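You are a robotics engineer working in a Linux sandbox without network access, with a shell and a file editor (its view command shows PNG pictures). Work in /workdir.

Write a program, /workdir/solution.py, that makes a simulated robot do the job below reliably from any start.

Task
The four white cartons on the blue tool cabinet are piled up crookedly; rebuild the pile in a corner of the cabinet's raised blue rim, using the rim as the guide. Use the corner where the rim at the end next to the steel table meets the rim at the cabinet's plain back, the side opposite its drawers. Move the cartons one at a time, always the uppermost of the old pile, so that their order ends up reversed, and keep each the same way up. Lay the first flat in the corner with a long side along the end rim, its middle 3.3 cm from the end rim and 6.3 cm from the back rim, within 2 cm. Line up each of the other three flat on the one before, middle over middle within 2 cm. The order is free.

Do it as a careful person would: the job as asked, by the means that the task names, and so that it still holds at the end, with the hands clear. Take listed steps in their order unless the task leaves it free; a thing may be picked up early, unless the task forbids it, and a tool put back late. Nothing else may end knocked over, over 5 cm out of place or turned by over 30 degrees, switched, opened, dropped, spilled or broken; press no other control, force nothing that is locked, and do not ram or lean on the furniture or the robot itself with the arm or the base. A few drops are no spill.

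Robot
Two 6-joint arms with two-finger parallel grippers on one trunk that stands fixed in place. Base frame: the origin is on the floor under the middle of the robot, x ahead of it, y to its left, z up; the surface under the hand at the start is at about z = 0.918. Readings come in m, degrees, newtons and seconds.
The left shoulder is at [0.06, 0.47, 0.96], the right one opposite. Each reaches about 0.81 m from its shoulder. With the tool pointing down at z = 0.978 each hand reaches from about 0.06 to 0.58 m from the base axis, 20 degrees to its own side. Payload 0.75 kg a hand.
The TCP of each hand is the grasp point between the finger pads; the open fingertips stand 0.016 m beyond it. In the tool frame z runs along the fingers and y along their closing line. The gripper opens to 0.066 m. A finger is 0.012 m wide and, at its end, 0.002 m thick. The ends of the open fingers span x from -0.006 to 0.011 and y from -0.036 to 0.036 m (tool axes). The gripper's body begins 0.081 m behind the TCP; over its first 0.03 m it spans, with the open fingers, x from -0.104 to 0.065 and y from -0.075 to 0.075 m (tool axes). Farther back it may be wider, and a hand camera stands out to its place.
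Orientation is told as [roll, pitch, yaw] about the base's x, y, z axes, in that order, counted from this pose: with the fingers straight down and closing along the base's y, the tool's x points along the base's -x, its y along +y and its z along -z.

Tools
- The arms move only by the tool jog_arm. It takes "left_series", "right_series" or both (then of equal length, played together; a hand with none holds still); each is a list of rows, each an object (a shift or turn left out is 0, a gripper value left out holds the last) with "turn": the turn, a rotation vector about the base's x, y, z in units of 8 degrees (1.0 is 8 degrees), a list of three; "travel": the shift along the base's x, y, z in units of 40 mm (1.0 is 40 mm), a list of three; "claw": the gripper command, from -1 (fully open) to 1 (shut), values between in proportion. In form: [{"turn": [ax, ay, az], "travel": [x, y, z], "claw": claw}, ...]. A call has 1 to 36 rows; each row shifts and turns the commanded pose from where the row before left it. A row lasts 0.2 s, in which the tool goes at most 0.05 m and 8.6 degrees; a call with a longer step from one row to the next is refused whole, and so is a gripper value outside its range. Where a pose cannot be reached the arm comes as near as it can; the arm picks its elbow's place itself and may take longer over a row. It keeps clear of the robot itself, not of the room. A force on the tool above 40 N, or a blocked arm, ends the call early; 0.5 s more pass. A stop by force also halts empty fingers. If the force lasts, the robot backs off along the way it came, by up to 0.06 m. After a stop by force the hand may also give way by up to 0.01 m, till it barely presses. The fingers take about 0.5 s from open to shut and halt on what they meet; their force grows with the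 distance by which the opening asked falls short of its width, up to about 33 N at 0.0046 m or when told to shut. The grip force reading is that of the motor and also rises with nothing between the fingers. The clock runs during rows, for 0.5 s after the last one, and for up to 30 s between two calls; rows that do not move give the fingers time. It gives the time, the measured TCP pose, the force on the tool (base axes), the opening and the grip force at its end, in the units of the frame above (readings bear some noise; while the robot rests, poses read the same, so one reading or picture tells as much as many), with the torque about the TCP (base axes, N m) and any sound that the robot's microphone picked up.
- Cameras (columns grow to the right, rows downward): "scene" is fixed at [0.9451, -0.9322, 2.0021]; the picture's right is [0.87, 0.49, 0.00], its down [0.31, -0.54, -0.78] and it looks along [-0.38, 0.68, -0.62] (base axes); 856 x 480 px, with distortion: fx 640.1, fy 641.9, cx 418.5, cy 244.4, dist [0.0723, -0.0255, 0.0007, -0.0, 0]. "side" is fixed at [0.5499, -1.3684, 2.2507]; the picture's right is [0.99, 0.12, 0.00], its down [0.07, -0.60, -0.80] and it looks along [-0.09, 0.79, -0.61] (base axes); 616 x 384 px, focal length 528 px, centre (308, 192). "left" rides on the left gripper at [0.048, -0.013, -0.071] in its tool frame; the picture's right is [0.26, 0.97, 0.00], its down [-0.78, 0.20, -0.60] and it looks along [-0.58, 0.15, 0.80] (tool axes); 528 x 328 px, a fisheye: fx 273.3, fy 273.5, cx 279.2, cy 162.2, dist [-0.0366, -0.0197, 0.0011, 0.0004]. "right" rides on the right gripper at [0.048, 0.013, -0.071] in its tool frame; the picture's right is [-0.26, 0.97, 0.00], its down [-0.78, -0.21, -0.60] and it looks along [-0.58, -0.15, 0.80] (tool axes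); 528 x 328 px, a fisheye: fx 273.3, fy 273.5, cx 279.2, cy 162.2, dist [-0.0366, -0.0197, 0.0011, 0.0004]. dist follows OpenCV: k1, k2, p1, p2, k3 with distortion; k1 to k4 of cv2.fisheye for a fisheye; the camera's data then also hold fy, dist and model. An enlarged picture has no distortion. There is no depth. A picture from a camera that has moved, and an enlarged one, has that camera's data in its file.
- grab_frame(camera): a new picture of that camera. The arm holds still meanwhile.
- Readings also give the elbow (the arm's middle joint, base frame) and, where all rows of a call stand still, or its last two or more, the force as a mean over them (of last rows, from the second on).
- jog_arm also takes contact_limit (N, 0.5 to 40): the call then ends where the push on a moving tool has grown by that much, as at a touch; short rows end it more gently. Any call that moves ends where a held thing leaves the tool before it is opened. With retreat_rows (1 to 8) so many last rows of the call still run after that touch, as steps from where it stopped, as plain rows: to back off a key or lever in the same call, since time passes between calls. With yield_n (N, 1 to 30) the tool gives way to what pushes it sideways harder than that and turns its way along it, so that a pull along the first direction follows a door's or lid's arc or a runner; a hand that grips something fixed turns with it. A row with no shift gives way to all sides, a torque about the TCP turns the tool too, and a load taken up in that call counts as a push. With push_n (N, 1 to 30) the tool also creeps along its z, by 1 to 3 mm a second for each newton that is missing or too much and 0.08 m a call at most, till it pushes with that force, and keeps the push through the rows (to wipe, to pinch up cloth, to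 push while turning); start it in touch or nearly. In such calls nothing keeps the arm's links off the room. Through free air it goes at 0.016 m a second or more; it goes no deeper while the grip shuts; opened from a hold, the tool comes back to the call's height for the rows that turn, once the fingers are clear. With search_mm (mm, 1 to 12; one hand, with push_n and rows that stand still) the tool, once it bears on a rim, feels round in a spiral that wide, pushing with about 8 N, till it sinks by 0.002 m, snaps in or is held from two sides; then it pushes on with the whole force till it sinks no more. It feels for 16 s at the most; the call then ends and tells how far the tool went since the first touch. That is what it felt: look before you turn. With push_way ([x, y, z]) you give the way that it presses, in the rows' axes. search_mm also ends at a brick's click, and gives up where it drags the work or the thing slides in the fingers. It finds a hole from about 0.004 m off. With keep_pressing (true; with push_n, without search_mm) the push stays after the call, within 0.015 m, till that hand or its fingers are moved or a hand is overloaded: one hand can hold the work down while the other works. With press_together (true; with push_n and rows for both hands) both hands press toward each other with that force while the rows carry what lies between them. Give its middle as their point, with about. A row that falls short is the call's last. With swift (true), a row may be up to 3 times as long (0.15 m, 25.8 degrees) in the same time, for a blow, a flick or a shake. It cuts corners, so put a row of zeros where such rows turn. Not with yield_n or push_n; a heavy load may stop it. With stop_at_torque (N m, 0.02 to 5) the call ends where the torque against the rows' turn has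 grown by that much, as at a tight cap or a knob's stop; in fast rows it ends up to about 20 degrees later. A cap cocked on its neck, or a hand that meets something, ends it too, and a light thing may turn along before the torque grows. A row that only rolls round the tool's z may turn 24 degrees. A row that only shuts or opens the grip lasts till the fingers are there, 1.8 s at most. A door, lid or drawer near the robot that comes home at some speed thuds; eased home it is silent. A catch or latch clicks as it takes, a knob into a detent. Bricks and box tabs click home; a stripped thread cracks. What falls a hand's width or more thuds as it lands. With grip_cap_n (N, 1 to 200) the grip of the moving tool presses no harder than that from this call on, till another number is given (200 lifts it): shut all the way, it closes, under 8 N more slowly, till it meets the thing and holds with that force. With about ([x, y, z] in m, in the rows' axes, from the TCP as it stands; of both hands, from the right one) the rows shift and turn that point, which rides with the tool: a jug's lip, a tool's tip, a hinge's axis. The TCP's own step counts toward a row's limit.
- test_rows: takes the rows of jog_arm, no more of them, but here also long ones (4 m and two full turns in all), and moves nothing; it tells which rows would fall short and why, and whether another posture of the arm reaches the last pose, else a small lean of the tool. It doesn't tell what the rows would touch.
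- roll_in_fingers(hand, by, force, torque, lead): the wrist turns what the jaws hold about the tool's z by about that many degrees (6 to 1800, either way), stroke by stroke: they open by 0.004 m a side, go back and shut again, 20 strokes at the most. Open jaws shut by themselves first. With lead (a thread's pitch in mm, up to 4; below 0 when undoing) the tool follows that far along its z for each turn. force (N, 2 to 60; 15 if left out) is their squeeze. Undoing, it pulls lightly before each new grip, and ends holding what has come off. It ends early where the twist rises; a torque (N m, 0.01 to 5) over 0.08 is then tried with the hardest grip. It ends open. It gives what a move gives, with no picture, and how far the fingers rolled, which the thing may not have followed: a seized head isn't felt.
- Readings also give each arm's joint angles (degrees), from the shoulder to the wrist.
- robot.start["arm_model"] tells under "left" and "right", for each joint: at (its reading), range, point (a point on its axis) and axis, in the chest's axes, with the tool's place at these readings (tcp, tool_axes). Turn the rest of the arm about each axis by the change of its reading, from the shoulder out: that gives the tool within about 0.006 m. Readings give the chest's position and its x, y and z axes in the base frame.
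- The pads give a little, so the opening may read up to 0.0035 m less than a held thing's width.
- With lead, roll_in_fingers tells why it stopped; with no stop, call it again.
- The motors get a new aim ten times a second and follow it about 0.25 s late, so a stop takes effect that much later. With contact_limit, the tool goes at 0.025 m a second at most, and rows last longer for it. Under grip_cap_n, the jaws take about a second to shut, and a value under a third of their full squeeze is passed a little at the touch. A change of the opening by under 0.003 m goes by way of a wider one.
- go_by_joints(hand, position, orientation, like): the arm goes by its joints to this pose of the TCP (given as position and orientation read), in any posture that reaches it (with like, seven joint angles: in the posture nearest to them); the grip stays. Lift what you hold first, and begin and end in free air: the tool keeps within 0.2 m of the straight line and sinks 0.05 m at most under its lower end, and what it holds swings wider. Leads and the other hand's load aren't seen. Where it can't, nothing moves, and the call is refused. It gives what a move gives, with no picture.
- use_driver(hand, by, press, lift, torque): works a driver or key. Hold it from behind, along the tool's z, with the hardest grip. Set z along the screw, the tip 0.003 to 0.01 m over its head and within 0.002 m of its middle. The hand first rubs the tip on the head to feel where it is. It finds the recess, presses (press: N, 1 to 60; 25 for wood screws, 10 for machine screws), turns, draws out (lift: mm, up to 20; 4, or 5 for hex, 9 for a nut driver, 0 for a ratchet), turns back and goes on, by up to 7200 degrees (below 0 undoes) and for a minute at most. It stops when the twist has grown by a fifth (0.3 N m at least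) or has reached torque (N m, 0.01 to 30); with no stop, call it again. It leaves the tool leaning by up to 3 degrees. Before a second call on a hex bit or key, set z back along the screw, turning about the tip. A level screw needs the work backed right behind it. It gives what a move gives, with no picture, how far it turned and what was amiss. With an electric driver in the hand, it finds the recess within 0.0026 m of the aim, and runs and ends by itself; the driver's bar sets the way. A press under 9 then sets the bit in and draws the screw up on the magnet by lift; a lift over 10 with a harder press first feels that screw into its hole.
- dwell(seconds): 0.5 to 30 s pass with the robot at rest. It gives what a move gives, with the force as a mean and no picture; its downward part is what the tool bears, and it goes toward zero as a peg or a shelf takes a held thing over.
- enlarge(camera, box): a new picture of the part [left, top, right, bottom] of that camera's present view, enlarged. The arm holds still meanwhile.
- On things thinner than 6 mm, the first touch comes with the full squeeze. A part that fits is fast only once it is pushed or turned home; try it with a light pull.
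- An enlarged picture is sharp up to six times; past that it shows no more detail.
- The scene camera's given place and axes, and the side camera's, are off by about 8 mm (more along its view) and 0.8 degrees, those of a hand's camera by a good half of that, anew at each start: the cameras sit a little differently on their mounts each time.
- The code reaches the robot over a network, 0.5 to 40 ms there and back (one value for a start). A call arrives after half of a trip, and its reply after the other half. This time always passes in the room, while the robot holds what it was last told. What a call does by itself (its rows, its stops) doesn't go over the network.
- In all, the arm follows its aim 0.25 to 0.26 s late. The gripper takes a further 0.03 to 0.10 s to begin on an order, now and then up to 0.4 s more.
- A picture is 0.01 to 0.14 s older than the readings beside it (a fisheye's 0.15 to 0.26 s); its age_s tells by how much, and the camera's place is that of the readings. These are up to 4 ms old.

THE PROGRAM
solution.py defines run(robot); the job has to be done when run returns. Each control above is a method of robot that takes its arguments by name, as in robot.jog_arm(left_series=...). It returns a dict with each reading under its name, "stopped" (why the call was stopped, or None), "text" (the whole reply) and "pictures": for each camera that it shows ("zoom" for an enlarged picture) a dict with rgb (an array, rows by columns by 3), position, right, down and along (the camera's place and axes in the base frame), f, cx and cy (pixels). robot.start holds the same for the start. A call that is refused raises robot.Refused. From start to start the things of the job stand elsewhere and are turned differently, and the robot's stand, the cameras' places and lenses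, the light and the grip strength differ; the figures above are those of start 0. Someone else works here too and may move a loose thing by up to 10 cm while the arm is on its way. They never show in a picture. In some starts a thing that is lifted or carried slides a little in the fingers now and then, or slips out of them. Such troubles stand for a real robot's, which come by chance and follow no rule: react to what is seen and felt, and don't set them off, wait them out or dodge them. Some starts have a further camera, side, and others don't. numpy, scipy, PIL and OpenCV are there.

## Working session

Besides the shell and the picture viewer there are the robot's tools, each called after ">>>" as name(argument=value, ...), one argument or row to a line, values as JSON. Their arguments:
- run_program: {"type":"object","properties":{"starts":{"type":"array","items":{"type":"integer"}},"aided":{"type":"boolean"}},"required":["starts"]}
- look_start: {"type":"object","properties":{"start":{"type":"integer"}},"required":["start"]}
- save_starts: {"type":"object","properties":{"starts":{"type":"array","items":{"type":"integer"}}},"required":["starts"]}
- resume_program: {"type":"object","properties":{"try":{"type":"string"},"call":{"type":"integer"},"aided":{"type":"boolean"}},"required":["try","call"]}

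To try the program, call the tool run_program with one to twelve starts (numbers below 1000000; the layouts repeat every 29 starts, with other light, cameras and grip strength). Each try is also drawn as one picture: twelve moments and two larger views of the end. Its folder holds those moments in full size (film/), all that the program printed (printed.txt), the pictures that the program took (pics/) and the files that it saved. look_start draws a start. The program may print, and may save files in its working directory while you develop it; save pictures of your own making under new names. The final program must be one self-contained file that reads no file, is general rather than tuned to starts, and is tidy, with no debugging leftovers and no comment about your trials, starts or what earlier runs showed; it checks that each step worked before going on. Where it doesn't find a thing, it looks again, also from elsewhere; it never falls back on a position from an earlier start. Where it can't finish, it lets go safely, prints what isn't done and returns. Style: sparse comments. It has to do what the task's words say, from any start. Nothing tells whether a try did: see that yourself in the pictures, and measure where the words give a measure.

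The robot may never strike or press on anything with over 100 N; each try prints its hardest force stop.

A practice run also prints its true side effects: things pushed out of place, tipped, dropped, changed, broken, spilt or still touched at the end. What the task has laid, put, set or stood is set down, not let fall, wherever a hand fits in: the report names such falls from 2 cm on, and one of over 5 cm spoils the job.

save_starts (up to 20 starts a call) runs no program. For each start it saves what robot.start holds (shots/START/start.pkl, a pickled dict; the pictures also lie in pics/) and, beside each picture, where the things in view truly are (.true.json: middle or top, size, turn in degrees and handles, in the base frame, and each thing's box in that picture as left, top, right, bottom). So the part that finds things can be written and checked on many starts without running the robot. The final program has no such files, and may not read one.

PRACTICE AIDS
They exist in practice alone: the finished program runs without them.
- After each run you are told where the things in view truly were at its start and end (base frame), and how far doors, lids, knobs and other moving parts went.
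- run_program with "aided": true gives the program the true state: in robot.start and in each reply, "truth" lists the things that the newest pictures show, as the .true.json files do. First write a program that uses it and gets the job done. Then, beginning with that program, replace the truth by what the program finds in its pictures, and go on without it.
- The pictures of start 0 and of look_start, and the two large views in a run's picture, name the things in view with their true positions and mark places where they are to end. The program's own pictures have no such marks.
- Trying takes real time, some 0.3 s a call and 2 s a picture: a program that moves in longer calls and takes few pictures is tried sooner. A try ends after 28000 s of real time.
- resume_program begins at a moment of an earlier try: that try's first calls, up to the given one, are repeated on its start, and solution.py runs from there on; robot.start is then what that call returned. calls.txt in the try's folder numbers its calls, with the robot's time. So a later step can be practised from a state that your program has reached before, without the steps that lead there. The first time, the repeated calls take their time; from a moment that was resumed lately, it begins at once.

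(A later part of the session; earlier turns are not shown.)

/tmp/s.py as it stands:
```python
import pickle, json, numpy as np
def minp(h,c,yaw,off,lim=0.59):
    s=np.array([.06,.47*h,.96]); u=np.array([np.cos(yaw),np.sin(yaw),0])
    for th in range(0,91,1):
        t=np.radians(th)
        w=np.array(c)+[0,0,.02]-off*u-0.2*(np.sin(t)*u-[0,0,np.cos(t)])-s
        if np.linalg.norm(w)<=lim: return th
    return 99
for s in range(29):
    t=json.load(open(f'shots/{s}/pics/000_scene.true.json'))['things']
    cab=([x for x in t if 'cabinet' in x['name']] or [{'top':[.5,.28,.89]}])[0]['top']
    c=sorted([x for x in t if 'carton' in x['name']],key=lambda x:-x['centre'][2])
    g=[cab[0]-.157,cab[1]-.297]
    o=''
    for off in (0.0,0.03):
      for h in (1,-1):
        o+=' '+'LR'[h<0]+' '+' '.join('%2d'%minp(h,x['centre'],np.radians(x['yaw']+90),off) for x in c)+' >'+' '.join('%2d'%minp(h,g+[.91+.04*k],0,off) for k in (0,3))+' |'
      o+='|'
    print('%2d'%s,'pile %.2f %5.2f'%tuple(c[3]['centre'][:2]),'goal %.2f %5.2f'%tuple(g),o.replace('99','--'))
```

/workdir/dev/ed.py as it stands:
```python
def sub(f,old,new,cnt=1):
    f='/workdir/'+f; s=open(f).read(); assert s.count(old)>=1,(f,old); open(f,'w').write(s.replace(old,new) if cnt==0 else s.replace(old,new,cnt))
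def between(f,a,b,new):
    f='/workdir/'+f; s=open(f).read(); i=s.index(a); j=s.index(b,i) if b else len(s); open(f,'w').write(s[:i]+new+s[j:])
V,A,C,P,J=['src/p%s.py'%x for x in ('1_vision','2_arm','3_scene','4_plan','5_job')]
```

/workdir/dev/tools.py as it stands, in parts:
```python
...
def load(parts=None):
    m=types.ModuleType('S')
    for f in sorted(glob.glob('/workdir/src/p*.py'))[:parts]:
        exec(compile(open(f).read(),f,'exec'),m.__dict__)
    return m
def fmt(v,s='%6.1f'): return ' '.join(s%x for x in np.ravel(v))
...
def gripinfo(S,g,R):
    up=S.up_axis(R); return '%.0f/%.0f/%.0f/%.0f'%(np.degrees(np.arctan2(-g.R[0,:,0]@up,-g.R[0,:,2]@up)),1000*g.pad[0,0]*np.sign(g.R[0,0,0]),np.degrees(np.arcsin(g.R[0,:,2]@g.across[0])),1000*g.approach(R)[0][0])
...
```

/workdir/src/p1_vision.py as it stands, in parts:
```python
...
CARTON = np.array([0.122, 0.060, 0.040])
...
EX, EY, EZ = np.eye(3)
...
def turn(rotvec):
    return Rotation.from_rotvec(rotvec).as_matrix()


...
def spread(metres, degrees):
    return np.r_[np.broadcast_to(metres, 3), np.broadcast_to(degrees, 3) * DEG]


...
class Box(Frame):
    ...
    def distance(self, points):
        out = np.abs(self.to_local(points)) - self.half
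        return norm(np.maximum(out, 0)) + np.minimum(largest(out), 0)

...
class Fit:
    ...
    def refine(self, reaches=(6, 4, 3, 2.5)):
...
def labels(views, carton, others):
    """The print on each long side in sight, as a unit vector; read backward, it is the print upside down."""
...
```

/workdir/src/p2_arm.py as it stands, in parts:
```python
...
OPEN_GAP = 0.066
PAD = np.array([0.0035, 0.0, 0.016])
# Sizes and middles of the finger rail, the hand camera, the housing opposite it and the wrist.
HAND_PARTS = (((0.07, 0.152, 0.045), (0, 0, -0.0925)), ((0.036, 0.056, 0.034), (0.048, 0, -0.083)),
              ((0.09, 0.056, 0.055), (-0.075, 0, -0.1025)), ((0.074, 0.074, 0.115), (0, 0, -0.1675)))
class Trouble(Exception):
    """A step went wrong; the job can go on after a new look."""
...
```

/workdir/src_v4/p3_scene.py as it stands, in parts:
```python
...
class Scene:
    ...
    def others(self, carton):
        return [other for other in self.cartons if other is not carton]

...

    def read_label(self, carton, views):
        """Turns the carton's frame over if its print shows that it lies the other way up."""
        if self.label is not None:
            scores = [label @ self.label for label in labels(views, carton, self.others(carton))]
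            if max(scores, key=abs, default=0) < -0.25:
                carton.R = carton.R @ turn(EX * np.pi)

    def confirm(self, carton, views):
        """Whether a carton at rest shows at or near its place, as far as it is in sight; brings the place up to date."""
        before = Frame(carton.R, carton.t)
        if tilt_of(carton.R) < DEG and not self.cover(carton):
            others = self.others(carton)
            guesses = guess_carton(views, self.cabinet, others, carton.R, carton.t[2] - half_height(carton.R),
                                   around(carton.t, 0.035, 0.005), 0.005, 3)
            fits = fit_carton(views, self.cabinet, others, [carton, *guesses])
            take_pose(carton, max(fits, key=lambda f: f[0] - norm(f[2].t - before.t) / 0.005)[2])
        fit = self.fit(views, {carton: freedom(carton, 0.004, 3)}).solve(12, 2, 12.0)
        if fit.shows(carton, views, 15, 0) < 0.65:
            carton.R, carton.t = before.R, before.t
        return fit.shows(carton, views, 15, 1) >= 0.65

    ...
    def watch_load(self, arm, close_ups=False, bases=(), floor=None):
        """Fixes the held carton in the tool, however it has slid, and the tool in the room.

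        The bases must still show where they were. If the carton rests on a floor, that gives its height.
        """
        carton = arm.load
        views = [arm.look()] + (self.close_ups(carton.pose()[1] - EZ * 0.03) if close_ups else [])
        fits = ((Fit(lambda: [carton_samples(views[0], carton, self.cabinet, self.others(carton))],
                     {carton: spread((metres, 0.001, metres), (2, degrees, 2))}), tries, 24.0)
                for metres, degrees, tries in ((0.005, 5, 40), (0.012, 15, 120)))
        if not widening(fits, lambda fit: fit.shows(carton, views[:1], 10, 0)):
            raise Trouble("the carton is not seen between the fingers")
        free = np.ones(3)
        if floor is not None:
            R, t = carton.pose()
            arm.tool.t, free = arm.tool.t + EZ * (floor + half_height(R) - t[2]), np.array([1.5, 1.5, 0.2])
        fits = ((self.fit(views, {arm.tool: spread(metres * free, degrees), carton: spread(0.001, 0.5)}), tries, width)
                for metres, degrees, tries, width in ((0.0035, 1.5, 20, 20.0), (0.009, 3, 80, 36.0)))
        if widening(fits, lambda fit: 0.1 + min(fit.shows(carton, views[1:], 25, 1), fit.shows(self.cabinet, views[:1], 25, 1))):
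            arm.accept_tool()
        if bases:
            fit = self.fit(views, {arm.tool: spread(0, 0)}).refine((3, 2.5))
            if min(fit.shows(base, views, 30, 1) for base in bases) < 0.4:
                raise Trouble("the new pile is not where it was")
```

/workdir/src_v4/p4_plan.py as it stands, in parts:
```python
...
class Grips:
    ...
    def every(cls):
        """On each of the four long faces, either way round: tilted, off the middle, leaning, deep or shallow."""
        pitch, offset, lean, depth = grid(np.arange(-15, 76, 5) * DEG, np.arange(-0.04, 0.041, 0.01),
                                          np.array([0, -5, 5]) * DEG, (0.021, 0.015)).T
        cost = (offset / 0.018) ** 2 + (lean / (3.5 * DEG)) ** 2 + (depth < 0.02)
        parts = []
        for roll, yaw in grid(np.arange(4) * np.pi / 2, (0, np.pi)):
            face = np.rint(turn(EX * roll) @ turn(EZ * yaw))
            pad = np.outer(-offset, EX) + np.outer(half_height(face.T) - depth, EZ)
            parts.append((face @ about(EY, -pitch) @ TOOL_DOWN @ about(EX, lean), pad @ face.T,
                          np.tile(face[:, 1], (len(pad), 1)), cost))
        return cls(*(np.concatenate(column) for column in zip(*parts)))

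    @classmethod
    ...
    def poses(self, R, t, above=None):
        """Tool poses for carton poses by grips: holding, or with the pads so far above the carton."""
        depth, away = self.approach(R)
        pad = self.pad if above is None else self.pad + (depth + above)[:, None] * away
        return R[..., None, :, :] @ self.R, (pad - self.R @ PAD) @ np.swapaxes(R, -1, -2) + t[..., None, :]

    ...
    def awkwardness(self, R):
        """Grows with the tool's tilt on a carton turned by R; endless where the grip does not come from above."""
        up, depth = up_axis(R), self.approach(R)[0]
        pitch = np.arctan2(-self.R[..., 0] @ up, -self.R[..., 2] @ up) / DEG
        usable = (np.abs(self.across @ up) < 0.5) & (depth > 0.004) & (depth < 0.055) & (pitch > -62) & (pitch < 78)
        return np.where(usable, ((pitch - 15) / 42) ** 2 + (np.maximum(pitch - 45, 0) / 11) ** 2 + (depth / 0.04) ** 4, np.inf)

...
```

>>> run_program(
  starts=[6,11,1,5,2],
  aided=true,
)

```text
start 6: the program ran to its end; ended at 423 s after 275 calls; force stops 0; side effects: none; picture: runs/022_start6/film.png
truly, at the start (base frame, m): white carton middle [0.395, 0.09, 1.03], turned -95.0 degrees; tool cabinet top top [0.55, 0.23, 0.89], turned 90.0 degrees; white carton middle [0.385, 0.095, 0.99], turned -74.0 degrees; white carton middle [0.396, 0.09, 0.95], turned -108.0 degrees; white carton middle [0.39, 0.09, 0.91], turned -90.0 degrees; spray cleaner trigger middle [0.39, -0.457, 1.143], turned to -0.0 degrees (shut 0.0, open 20.0); spray cleaner middle [0.39, -0.42, 1.053], turned 90.0 degrees; drain jug middle [0.54, -0.41, 0.99], turned 90.0 degrees; ink pad middle [0.385, -0.65, 0.926], turned 90.0 degrees; sponge middle [0.545, -0.575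, 0.934]; rubber stamp middle [0.39, -0.78, 0.957], turned 90.0 degrees; batch record pad middle [0.535, -0.73, 0.921], turned 90.0 degrees
truly, at the end (base frame, m): white carton middle [0.39, -0.072, 0.91], turned -90.0 degrees; tool cabinet top top [0.55, 0.23, 0.89], turned 90.0 degrees; white carton middle [0.392, -0.066, 0.95], turned -90.0 degrees; white carton middle [0.392, -0.068, 0.99], turned -92.0 degrees; white carton middle [0.391, -0.067, 1.03], turned -91.0 degrees; spray cleaner trigger middle [0.39, -0.457, 1.143], turned to -0.0 degrees (shut 0.0, open 20.0); spray cleaner middle [0.39, -0.42, 1.053], turned 90.0 degrees
truly, parts that move: spray cleaner trigger turns from 0 (shut) to 20 (open) degrees: -0 at the start, -0 to -0 on the way, -0 at the end; top tool cabinet drawer slides from 0 (shut) to 375 (open) mm: 0 at the start, 0 to 0 on the way, 0 at the end; second tool cabinet drawer slides from 0 (shut) to 375 (open) mm: 0 at the start, 0 to 0 on the way, 0 at the end; third tool cabinet drawer slides from 0 (shut) to 375 (open) mm: 0 at the start, 0 to 0 on the way, 0 at the end
variant 0.015 0.03
Looking again, since a carton has left the fingers.
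repick from 0.017
Looking again, since the right arm was stopped in row 15 (right hand): the held thing left the tool; the commanded pose is now the measured one.
Done: the four cartons are piled in the corner.

start 11: the program ran to its end; ended at 351 s after 259 calls; force stops 0; side effects: none; picture: runs/022_start11/film.png
truly, at the start (base frame, m): white carton middle [0.495, 0.061, 1.03], turned -95.0 degrees; tool cabinet top top [0.5, 0.28, 0.89], turned 90.0 degrees; white carton middle [0.485, 0.066, 0.99], turned -74.0 degrees; white carton middle [0.496, 0.061, 0.95], turned -108.0 degrees; white carton middle [0.49, 0.061, 0.91], turned -90.0 degrees; spray cleaner trigger middle [0.34, -0.407, 1.143], turned to -0.0 degrees (shut 0.0, open 20.0); spray cleaner middle [0.34, -0.37, 1.053], turned 90.0 degrees; drain jug middle [0.49, -0.36, 0.99], turned 90.0 degrees; ink pad middle [0.335, -0.6, 0.926], turned 90.0 degrees; sponge middle [0.495, -0.525, 0.934]; rubber stamp middle [0.34, -0.73, 0.957], turned 90.0 degrees; batch record pad middle [0.485, -0.68, 0.921], turned 90.0 degrees; stop gate middle [0.572, -0.756, 0.981], turned to 0.0 degrees (shut 0.0, open 90.0)
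truly, at the end (base frame, m): white carton middle [0.34, -0.022, 0.91], turned -90.0 degrees; tool cabinet top top [0.5, 0.28, 0.89], turned 90.0 degrees; white carton middle [0.342, -0.018, 0.95], turned -90.0 degrees; white carton middle [0.343, -0.018, 0.99], turned -89.0 degrees; white carton middle [0.343, -0.018, 1.03], turned -90.0 degrees; spray cleaner trigger middle [0.34, -0.407, 1.143], turned to -0.0 degrees (shut 0.0, open 20.0); spray cleaner middle [0.34, -0.37, 1.053], turned 90.0 degrees; drain jug middle [0.49, -0.36, 0.99], turned 90.0 degrees; ink pad middle [0.335, -0.6, 0.926], turned 90.0 degrees
truly, parts that move: spray cleaner trigger turns from 0 (shut) to 20 (open) degrees: -0 at the start, -0 to -0 on the way, -0 at the end; stop gate turns from 0 (shut) to 90 (open) degrees: 0 at the start, 0 to 0 on the way, 0 at the end; top tool cabinet drawer slides from 0 (shut) to 375 (open) mm: 0 at the start, 0 to 0 on the way, 0 at the end; second tool cabinet drawer slides from 0 (shut) to 375 (open) mm: 0 at the start, 0 to 0 on the way, 0 at the end; third tool cabinet drawer slides from 0 (shut) to 375 (open) mm: 0 at the start, 0 to 0 on the way, 0 at the end; fourth tool cabinet drawer slides from 0 (shut) to 375 (open) mm: 0 at the start, 0 to 0 on the way, 0 at the end
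Looking again, since the left arm was stopped in row 8 (left hand): the held thing left the tool; the commanded pose is now the measured one.
variant 0.035 0.03
Looking again, since a carton has left the fingers.
repick from 0.035
Done: the four cartons are piled in the corner.

start 1: the program ran to its end; ended at 427 s after 276 calls; force stops 0; side effects: none; picture: runs/022_start1/film.png
truly, at the start (base frame, m): white carton middle [0.545, 0.161, 1.03], turned -95.0 degrees; tool cabinet top top [0.55, 0.23, 0.89], turned 90.0 degrees; white carton middle [0.535, 0.166, 0.99], turned -74.0 degrees; white carton middle [0.546, 0.161, 0.95], turned -108.0 degrees; white carton middle [0.54, 0.161, 0.91], turned -90.0 degrees; spray cleaner trigger middle [0.39, -0.457, 1.143], turned to -0.0 degrees (shut 0.0, open 20.0); spray cleaner middle [0.39, -0.42, 1.053], turned 90.0 degrees; drain jug middle [0.54, -0.41, 0.99], turned 90.0 degrees; ink pad middle [0.385, -0.65, 0.926], turned 90.0 degrees; sponge middle [0.545, -0.575, 0.934]; rubber stamp middle [0.39, -0.78, 0.957], turned 90.0 degrees; batch record pad middle [0.535, -0.73, 0.921], turned 90.0 degrees
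truly, at the end (base frame, m): white carton middle [0.39, -0.071, 0.91], turned -89.0 degrees; tool cabinet top top [0.55, 0.23, 0.89], turned 90.0 degrees; white carton middle [0.39, -0.07, 0.95], turned -91.0 degrees; white carton middle [0.393, -0.07, 0.99], turned -90.0 degrees; white carton middle [0.393, -0.069, 1.03], turned -89.0 degrees; spray cleaner trigger middle [0.39, -0.457, 1.143], turned to -0.0 degrees (shut 0.0, open 20.0); spray cleaner middle [0.39, -0.42, 1.053], turned 90.0 degrees
truly, parts that move: spray cleaner trigger turns from 0 (shut) to 20 (open) degrees: -0 at the start, -0 to -0 on the way, -0 at the end; top tool cabinet drawer slides from 0 (shut) to 375 (open) mm: 0 at the start, 0 to 0 on the way, 0 at the end; second tool cabinet drawer slides from 0 (shut) to 375 (open) mm: 0 at the start, 0 to 0 on the way, 0 at the end; third tool cabinet drawer slides from 0 (shut) to 375 (open) mm: 0 at the start, 0 to 0 on the way, 0 at the end; fourth tool cabinet drawer slides from 0 (shut) to 375 (open) mm: 0 at the start, 0 to 0 on the way, 0 at the end
variant 0.06 0.03
Looking again, since a carton has left the fingers.
repick from 0.062
Looking again, since a carton is not where it was.
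Looking again, since the left arm was stopped in row 13 (left hand): the held thing left the tool; the commanded pose is now the measured one.
Done: the four cartons are piled in the corner.

start 5: the program ran to its end; ended at 278 s after 205 calls; force stops 0; side effects: carton was dropped, not set down; picture: runs/022_start5/film.png
truly, at the start (base frame, m): white carton middle [0.495, -0.044, 1.03], turned -95.0 degrees; tool cabinet top top [0.5, 0.23, 0.89], turned 90.0 degrees; white carton middle [0.485, -0.039, 0.99], turned -74.0 degrees; white carton middle [0.496, -0.044, 0.95], turned -108.0 degrees; white carton middle [0.49, -0.044, 0.91], turned -90.0 degrees; spray cleaner trigger middle [0.34, -0.457, 1.143], turned to -0.0 degrees (shut 0.0, open 20.0); spray cleaner middle [0.34, -0.42, 1.053], turned 90.0 degrees; drain jug middle [0.49, -0.41, 0.99], turned 90.0 degrees
truly, at the end (base frame, m): white carton middle [0.34, -0.071, 0.91], turned -89.0 degrees; tool cabinet top top [0.5, 0.23, 0.89], turned 90.0 degrees; white carton middle [0.343, -0.071, 0.95], turned -89.0 degrees; white carton middle [0.344, -0.071, 0.99], turned -89.0 degrees; white carton middle [0.342, -0.069, 1.03], turned -89.0 degrees; spray cleaner trigger middle [0.34, -0.457, 1.143], turned to -0.0 degrees (shut 0.0, open 20.0); spray cleaner middle [0.34, -0.42, 1.053], turned 90.0 degrees; drain jug middle [0.49, -0.41, 0.99], turned 90.0 degrees; ink pad middle [0.335, -0.65, 0.926], turned 90.0 degrees
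truly, parts that move: spray cleaner trigger turns from 0 (shut) to 20 (open) degrees: -0 at the start, -0 to -0 on the way, -0 at the end; top tool cabinet drawer slides from 0 (shut) to 375 (open) mm: 0 at the start, 0 to 0 on the way, 0 at the end; second tool cabinet drawer slides from 0 (shut) to 375 (open) mm: 0 at the start, 0 to 0 on the way, 0 at the end; third tool cabinet drawer slides from 0 (shut) to 375 (open) mm: 0 at the start, 0 to 0 on the way, 0 at the end; main switch turns from 0 (shut) to 90 (open) degrees: 90 at the start, 90 to 90 on the way, 90 at the end
variant 0.015 0.08
Looking again, since a carton has left the fingers.
repick from 0.014
Done: the four cartons are piled in the corner.

start 2: the program ran to its end; ended at 341 s after 249 calls; force stops 0; side effects: none; picture: runs/022_start2/film.png
truly, at the start (base frame, m): white carton middle [0.498, 0.09, 1.03], turned -95.0 degrees; tool cabinet top top [0.6, 0.23, 0.89], turned 90.0 degrees; white carton middle [0.488, 0.095, 0.99], turned -74.0 degrees; white carton middle [0.499, 0.09, 0.95], turned -108.0 degrees; white carton middle [0.493, 0.09, 0.91], turned -90.0 degrees; spray cleaner trigger middle [0.44, -0.457, 1.143], turned to -0.0 degrees (shut 0.0, open 20.0); spray cleaner middle [0.44, -0.42, 1.053], turned 90.0 degrees; ink pad middle [0.435, -0.65, 0.926], turned 90.0 degrees; drain jug middle [0.59, -0.41, 0.99], turned 90.0 degrees; sponge middle [0.595, -0.575, 0.934]; rubber stamp middle [0.44, -0.78, 0.957], turned 90.0 degrees
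truly, at the end (base frame, m): white carton middle [0.44, -0.071, 0.91], turned -90.0 degrees; tool cabinet top top [0.6, 0.23, 0.89], turned 90.0 degrees; white carton middle [0.443, -0.068, 0.95], turned -91.0 degrees; white carton middle [0.444, -0.067, 0.99], turned -90.0 degrees; white carton middle [0.438, -0.069, 1.03], turned -89.0 degrees; spray cleaner trigger middle [0.44, -0.457, 1.143], turned to -0.0 degrees (shut 0.0, open 20.0); spray cleaner middle [0.44, -0.42, 1.053], turned 90.0 degrees
truly, parts that move: spray cleaner trigger turns from 0 (shut) to 20 (open) degrees: -0 at the start, -0 to -0 on the way, -0 at the end; top tool cabinet drawer slides from 0 (shut) to 375 (open) mm: 0 at the start, 0 to 0 on the way, 0 at the end; second tool cabinet drawer slides from 0 (shut) to 375 (open) mm: 0 at the start, 0 to 0 on the way, 0 at the end; third tool cabinet drawer slides from 0 (shut) to 375 (open) mm: 0 at the start, 0 to 0 on the way, 0 at the end; fourth tool cabinet drawer slides from 0 (shut) to 375 (open) mm: 0 at the start, 0 to 0 on the way, 0 at the end
variant 0.035 0.08
Looking again, since a carton has left the fingers.
repick from 0.034
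Done: the four cartons are piled in the corner.
```

```bash
cd /workdir; ./build; cat > dev/t_cam.py <<'E'
from tools import *
S=load(); G=S.GRIPS; c=S.Box(S.CARTON)
R,t=G.poses(c.R,c.t); d=c.distance(t+R@np.array([.048,0,-.071]))
ok=np.isfinite(G.awkwardness(np.eye(3)))&(G.R[:,1,1]>0.9)
tab={}
for i in np.flatnonzero(ok):
    p,o,l,dep=map(float,gripinfo(S,G[i],np.eye(3)).split('/'))
    if l==0 and dep==21: tab[p,o]=d[i]
os_=sorted({k[1] for k in tab}); print('    ',fmt(os_,'%5.0f'))
for p in sorted({k[0] for k in tab}): print('%4.0f'%p,fmt([1000*tab[p,o] for o in os_],'%5.0f'))
E
./py dev/t_cam.py; cat runs/01[34]*/dbg.txt runs/02*/dbg.txt | grep PLAN | grep -v FAIL | awk '{for(i=1;i<=NF;i++) if($i=="grip") {split($(i+1),a,"/"); print a[1]"/"a[2]}}' | sort | uniq -c | sort -k1nr | awk '{printf "%s:%s  ",$2,$1}'
```

```text
1696 solution.py
       -40   -30   -20   -10     0    10    20    30    40
 -15    75    75    75    75    75    75    75    75    75
 -10    72    72    72    72    72    72    72    72    73
  -5    70    70    70    70    70    70    70    70    71
   0    66    66    66    66    66    66    66    67    70
   5    62    62    62    62    62    62    63    65    69
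  10    57    57    57    57    57    58    60    63    68
  15    52    52    52    52    52    54    57    62    68
  20    46    46    46    46    47    50    55    61    68
  25    39    39    39    40    42    47    53    60    68
  30    32    32    32    34    38    45    52    60    69
  35    25    25    25    29    35    43    52    61    70
  40    17    17    19    26    34    43    52    61    71
  45     9     9    15    24    33    43    53    63    73
  50     1     4    14    24    34    44    54    64    74
  55    -4     6    16    26    36    46    56    66    76
  60    -3     7    17    27    37    47    57    67    77
  65    -3     7    17    27    37    47    57    67    77
  70    -4     6    16    26    36    46    56    66    76
  75     1     5    15    25    35    45    55    65    75
30/0:23  35/0:23  20/0:22  40/0:22  45/10:19  45/0:18  25/0:17  50/10:14  50/0:11  15/0:9  55/10:8  45/40:6  55/20:4  -25/20:3  50/20:3  50/40:3  55/0:3  60/-10:3  25/-30:2  35/10:2  40/20:2  40/40:2  5/0:2  55/40:2  60/20:2  60/40:2  -20/20:1  -35/20:1  -40/30:1  -45/20:1  -5/0:1  15/-10:1  25/-10:1  25/-40:1  40/10:1  45/-10:1  45/20:1  5/10:1  65/40:1  70/40:1  
```

```bash
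cd /workdir; cat > dev/e1.py <<'E'
from ed import *
sub(A,"""PAD = np.array([0.0035, 0.0, 0.016])
""","""PAD = np.array([0.0035, 0.0, 0.016])
LENS = np.array([0.048, 0.0, -0.071])
""")
sub(P,"""        return cls(*(np.concatenate(column) for column in zip(*parts)))
""","""        R, pad, across, cost = (np.concatenate(column) for column in zip(*parts))
        from_lens = Box(CARTON).distance(pad + R @ (LENS - PAD))
        return cls(R, pad, across, cost + (np.maximum(0.028 - from_lens, 0) / 0.006) ** 2)[np.flatnonzero(from_lens > 0.012)]
""")
sub(C,"""        if bases:
            fit = self.fit(views, {arm.tool: spread(0, 0)}).refine((3, 2.5))
""","""        if close_ups and self.read_label(carton, views):
            raise Trouble("the carton is the other way up")
        if bases:
            fit = self.fit(views, {arm.tool: spread(0, 0)}).refine((3, 2.5))
""")
between(C,"    def read_label(","    def confirm(",'''    def read_label(self, carton, views):
        """Turns the carton's frame over if its print shows that it lies the other way up; tells whether it did."""
        scores = [] if self.label is None else [label @ self.label for label in labels(views, carton, self.others(carton))]
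        other_way = max(scores, key=abs, default=0) < -0.25
        if other_way:
            carton.R = carton.R @ turn(EX * np.pi)
        return other_way

''')
E
(cd dev; python3 e1.py); ./build; cat dev/t_plan.py | head -30; cat dev/t_tumble.py | head -40; cat runs/01[34]*/dbg.txt runs/02*/dbg.txt | grep " label " | sed 's/.*label //' | tr ' ' '\n' | grep -E '^-?[0-9]' | awk '{printf "%.1f\n",$1}' | sort -n | uniq -c | awk '{printf "%s:%s ",$2,$1}'
```

```text
1702 solution.py
from dev.tools import *
import time
S=load()
for s in map(int,sys.argv[1:]):
    t0=time.time(); print(s,' '.join(dry(S,offline(S,s))),'%.0fs'%(time.time()-t0),flush=True)
"""Offline planning for a carton dropped anywhere in any flat lie."""
from dev.tools import *
import time
S=load(); rng=np.random.default_rng(int(sys.argv[1]))
for n in range(int(sys.argv[2])):
    s=int(rng.integers(29)); J=offline(S,s); sc=J.scene; k=int(rng.choice([0,0,1,2,3]))
    for i in range(k): g=sc.corner(i); sc.order[i].R,sc.order[i].t=g.R,g.t; J.laid.add(sc.order[i])
    c=sc.order[k]; a,b=c.t.copy(),sc.corner().t
    while True:
        L=[S.UPRIGHT,S.turn(S.EX*np.pi),S.ON_SIDE,S.ON_SIDE.T,S.ON_END][rng.integers(5)]
        c.R=S.turn(S.EZ*rng.normal()*.6)@L; c.t=a+(b-a)*rng.uniform(-.1,.9)+rng.normal(size=3)*.05; c.t[2]=S.MAT_Z+S.half_height(L)
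        P=c.to_room(S.CARTON_POINTS)
        if sc.cabinet.over_mat(P).all() and min(o.distance(P).min() for o in sc.others(c))>0.002: break
    gap=min(o.distance(P).min() for o in sc.others(c))
    head='%2d k%d %s (%.2f %.2f) yaw %4.0f gap %3.0f'%(s,k,lie(S,c.R),*c.t[:2],np.degrees(np.arctan2(c.R[1,0],c.R[0,0])),gap*1000)
    J.finished0=J.finished; J.finished=lambda: 4 if c in J.laid else J.finished0()
    t0=time.time(); print(head,' '.join(dry(S,J,6)),'%.0fs'%(time.time()-t0),flush=True)
0.1:8 0.3:1 0.4:2 0.5:8 0.6:34 0.7:294 0.8:340 
```

```bash
cd /workdir; (timeout 560 ./py dev/t_plan.py $(seq 0 28) > /tmp/plan.txt 2>&1 &  timeout 500 ./py dev/t_tumble.py 11 45 > /tmp/tumble.txt 2>&1; wait); cut -c1-170 /tmp/plan.txt; echo; wc -l /tmp/tumble.txt; grep -i "halt\|trouble\|ROOM\|PUSH\|error" /tmp/tumble.txt | cut -c1-200
```

```text
0 L25/0/0/15(77,51); L30/0/0/21(87,50); L35/0/0/21(100,47); L45/0/0/21(110,48); 0s
1 L50/0/0/15(72,38); L45/0/-5/21(69,40); L50/10/-5/21(90,40); L20/0/0/21(55,72)>U R45/0/0/21(43,70); 2s
2 L45/10/-5/15(68,36); L50/10/-5/21(65,36); L55/10/-5/21(91,35); L20/0/0/21(50,49)>U R50/10/0/21(44,68); 4s
3 R35/0/0/15(52,94); R20/0/0/21(52,83); R25/0/0/21(49,80); R10/0/0/15(46,62); 2s
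4 L35/0/0/21(46,48)>U R30/0/0/15(44,88); L40/0/0/21(51,49)>U R35/0/0/21(49,88); L30/0/0/21(55,52)>U R40/0/0/21(46,87); L25/0/0/21(50,47)>U R40/0/0/21(45,82); 3s
5 R50/0/0/15(44,89); R35/0/0/21(51,79); R35/10/5/21(40,80); R25/-30/5/21(39,62); 3s
6 L50/0/0/15(81,38); R50/10/0/21(41,83); L50/10/-5/21(102,40); R50/0/5/21(37,78); 2s
7 L35/0/0/15(45,73); L35/0/0/21(47,70); L25/0/0/21(47,58); L25/0/0/21(51,50); 0s
8 R55/0/5/15(40,107); R40/0/0/21(49,94); R60/-10/5/21(34,103); R40/0/0/21(46,84); 3s
9 L50/0/0/15(47,38); L50/0/-5/21(44,44); L50/10/-5/21(72,40); L35/0/0/21(44,79)>U R45/0/0/21(43,70); 3s
10 R55/0/5/15(39,107); R40/0/0/21(43,94); L40/0/0/21(49,58)>U R40/0/0/21(46,89); R45/0/0/21(46,87); 3s
11 L40/0/0/15(48,60); L45/0/0/21(46,59); L35/0/0/21(62,47); L25/-10/0/21(45,56)>U L45/0/0/21(76,48); 1s
12 L40/0/0/15(50,75); L40/0/0/21(50,72); L30/0/0/21(53,61); L25/0/0/21(48,50); 0s
13 L45/0/0/15(70,42); L45/10/0/21(66,39); L45/0/-5/21(87,41); L15/0/0/21(55,60)>U R40/0/0/21(46,72); 2s
14 L25/0/0/15(80,51); L30/0/0/21(90,50); L35/0/0/21(102,47); L45/0/0/21(113,48); 0s
15 L20/0/0/15(50,89); L15/0/0/21(53,82); L15/0/0/21(59,77); L15/0/0/21(64,70); 0s
16 L50/10/0/15(45,40); R55/10/0/21(35,85); L50/10/-5/21(69,40); L40/0/0/21(45,81)>U R45/0/0/21(43,70); 3s
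17 L35/0/0/15(49,73); L35/0/0/21(47,70); L20/0/0/21(49,54); L15/-10/-5/21(47,46); 1s
18 R55/10/5/15(37,118); R45/0/0/21(45,107); L45/0/0/21(44,72)>U R15/0/0/21(57,65); R45/0/0/21(41,97); 2s
19 R55/10/5/15(39,107); R40/0/0/21(46,94); R60/-10/5/21(31,103); R40/0/0/21(43,84); 3s
20 R45/10/0/15(42,88); R35/0/0/21(52,79); R35/0/5/21(40,79); R20/-20/5/21(36,60); 3s
21 L35/0/0/15(51,57); L35/0/0/21(51,53); L35/0/0/21(68,47); L45/0/0/21(76,48); 0s
22 L35/0/0/15(52,57); L35/0/0/21(50,53); L35/0/0/21(70,47); L45/0/0/21(75,48); 0s
23 L45/0/0/15(48,57); L45/0/0/21(43,53); L45/0/0/21(65,48); L45/0/0/21(62,41); 0s
24 L45/0/0/15(80,42); L45/10/0/21(79,39); L45/0/-5/21(96,41); L15/0/0/21(67,60)>U R40/0/0/21(46,72); 2s
25 L30/0/0/21(54,56)>U R30/0/0/15(47,92); L25/0/0/21(50,52)>U R30/0/0/21(48,88); L25/0/0/21(65,52)>U R30/0/0/21(48,84); L25/0/0/21(65,52)>U R30/0/0/21(48,78); 6s
26 L60/40/-5/15(32,62)>U R20/0/0/15(49,96); R55/10/0/21(37,112); L55/20/0/21(39,51)>U R20/0/0/21(49,87); R50/20/5/21(33,105); 3s
27 R60/20/5/15(35,106); R45/10/0/21(40,92); L45/0/0/21(42,81)>U R40/0/0/21(42,84); R50/10/0/21(40,86); 3s
28 L35/0/0/21(48,90)>U R20/0/0/15(52,60); R55/20/0/21(36,102); L25/0/0/21(54,82)>U R20/0/0/21(53,77); L25/0/0/21(54,52)>U R30/0/0/21(48,78); 7s

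45 /tmp/tumble.txt
 1 k3 S (0.47 0.01) yaw   21 gap   5 ROOM R45/0/0/21(75,44)>U PUSHL(75,28) L45/10/-5/15(26,73)>E R45/0/0/21(44,75); L-25/20/0/41(47,72)>E 9s
 3 k2 D (0.51 -0.04) yaw    1 gap  18 PUSHL(130,2) R50/20/5/15(31,50)>E L-15/20/-5/41(55,34); 5s
```

```bash
cd /workdir; ./build 2
```

```text
1823 solution.py
```

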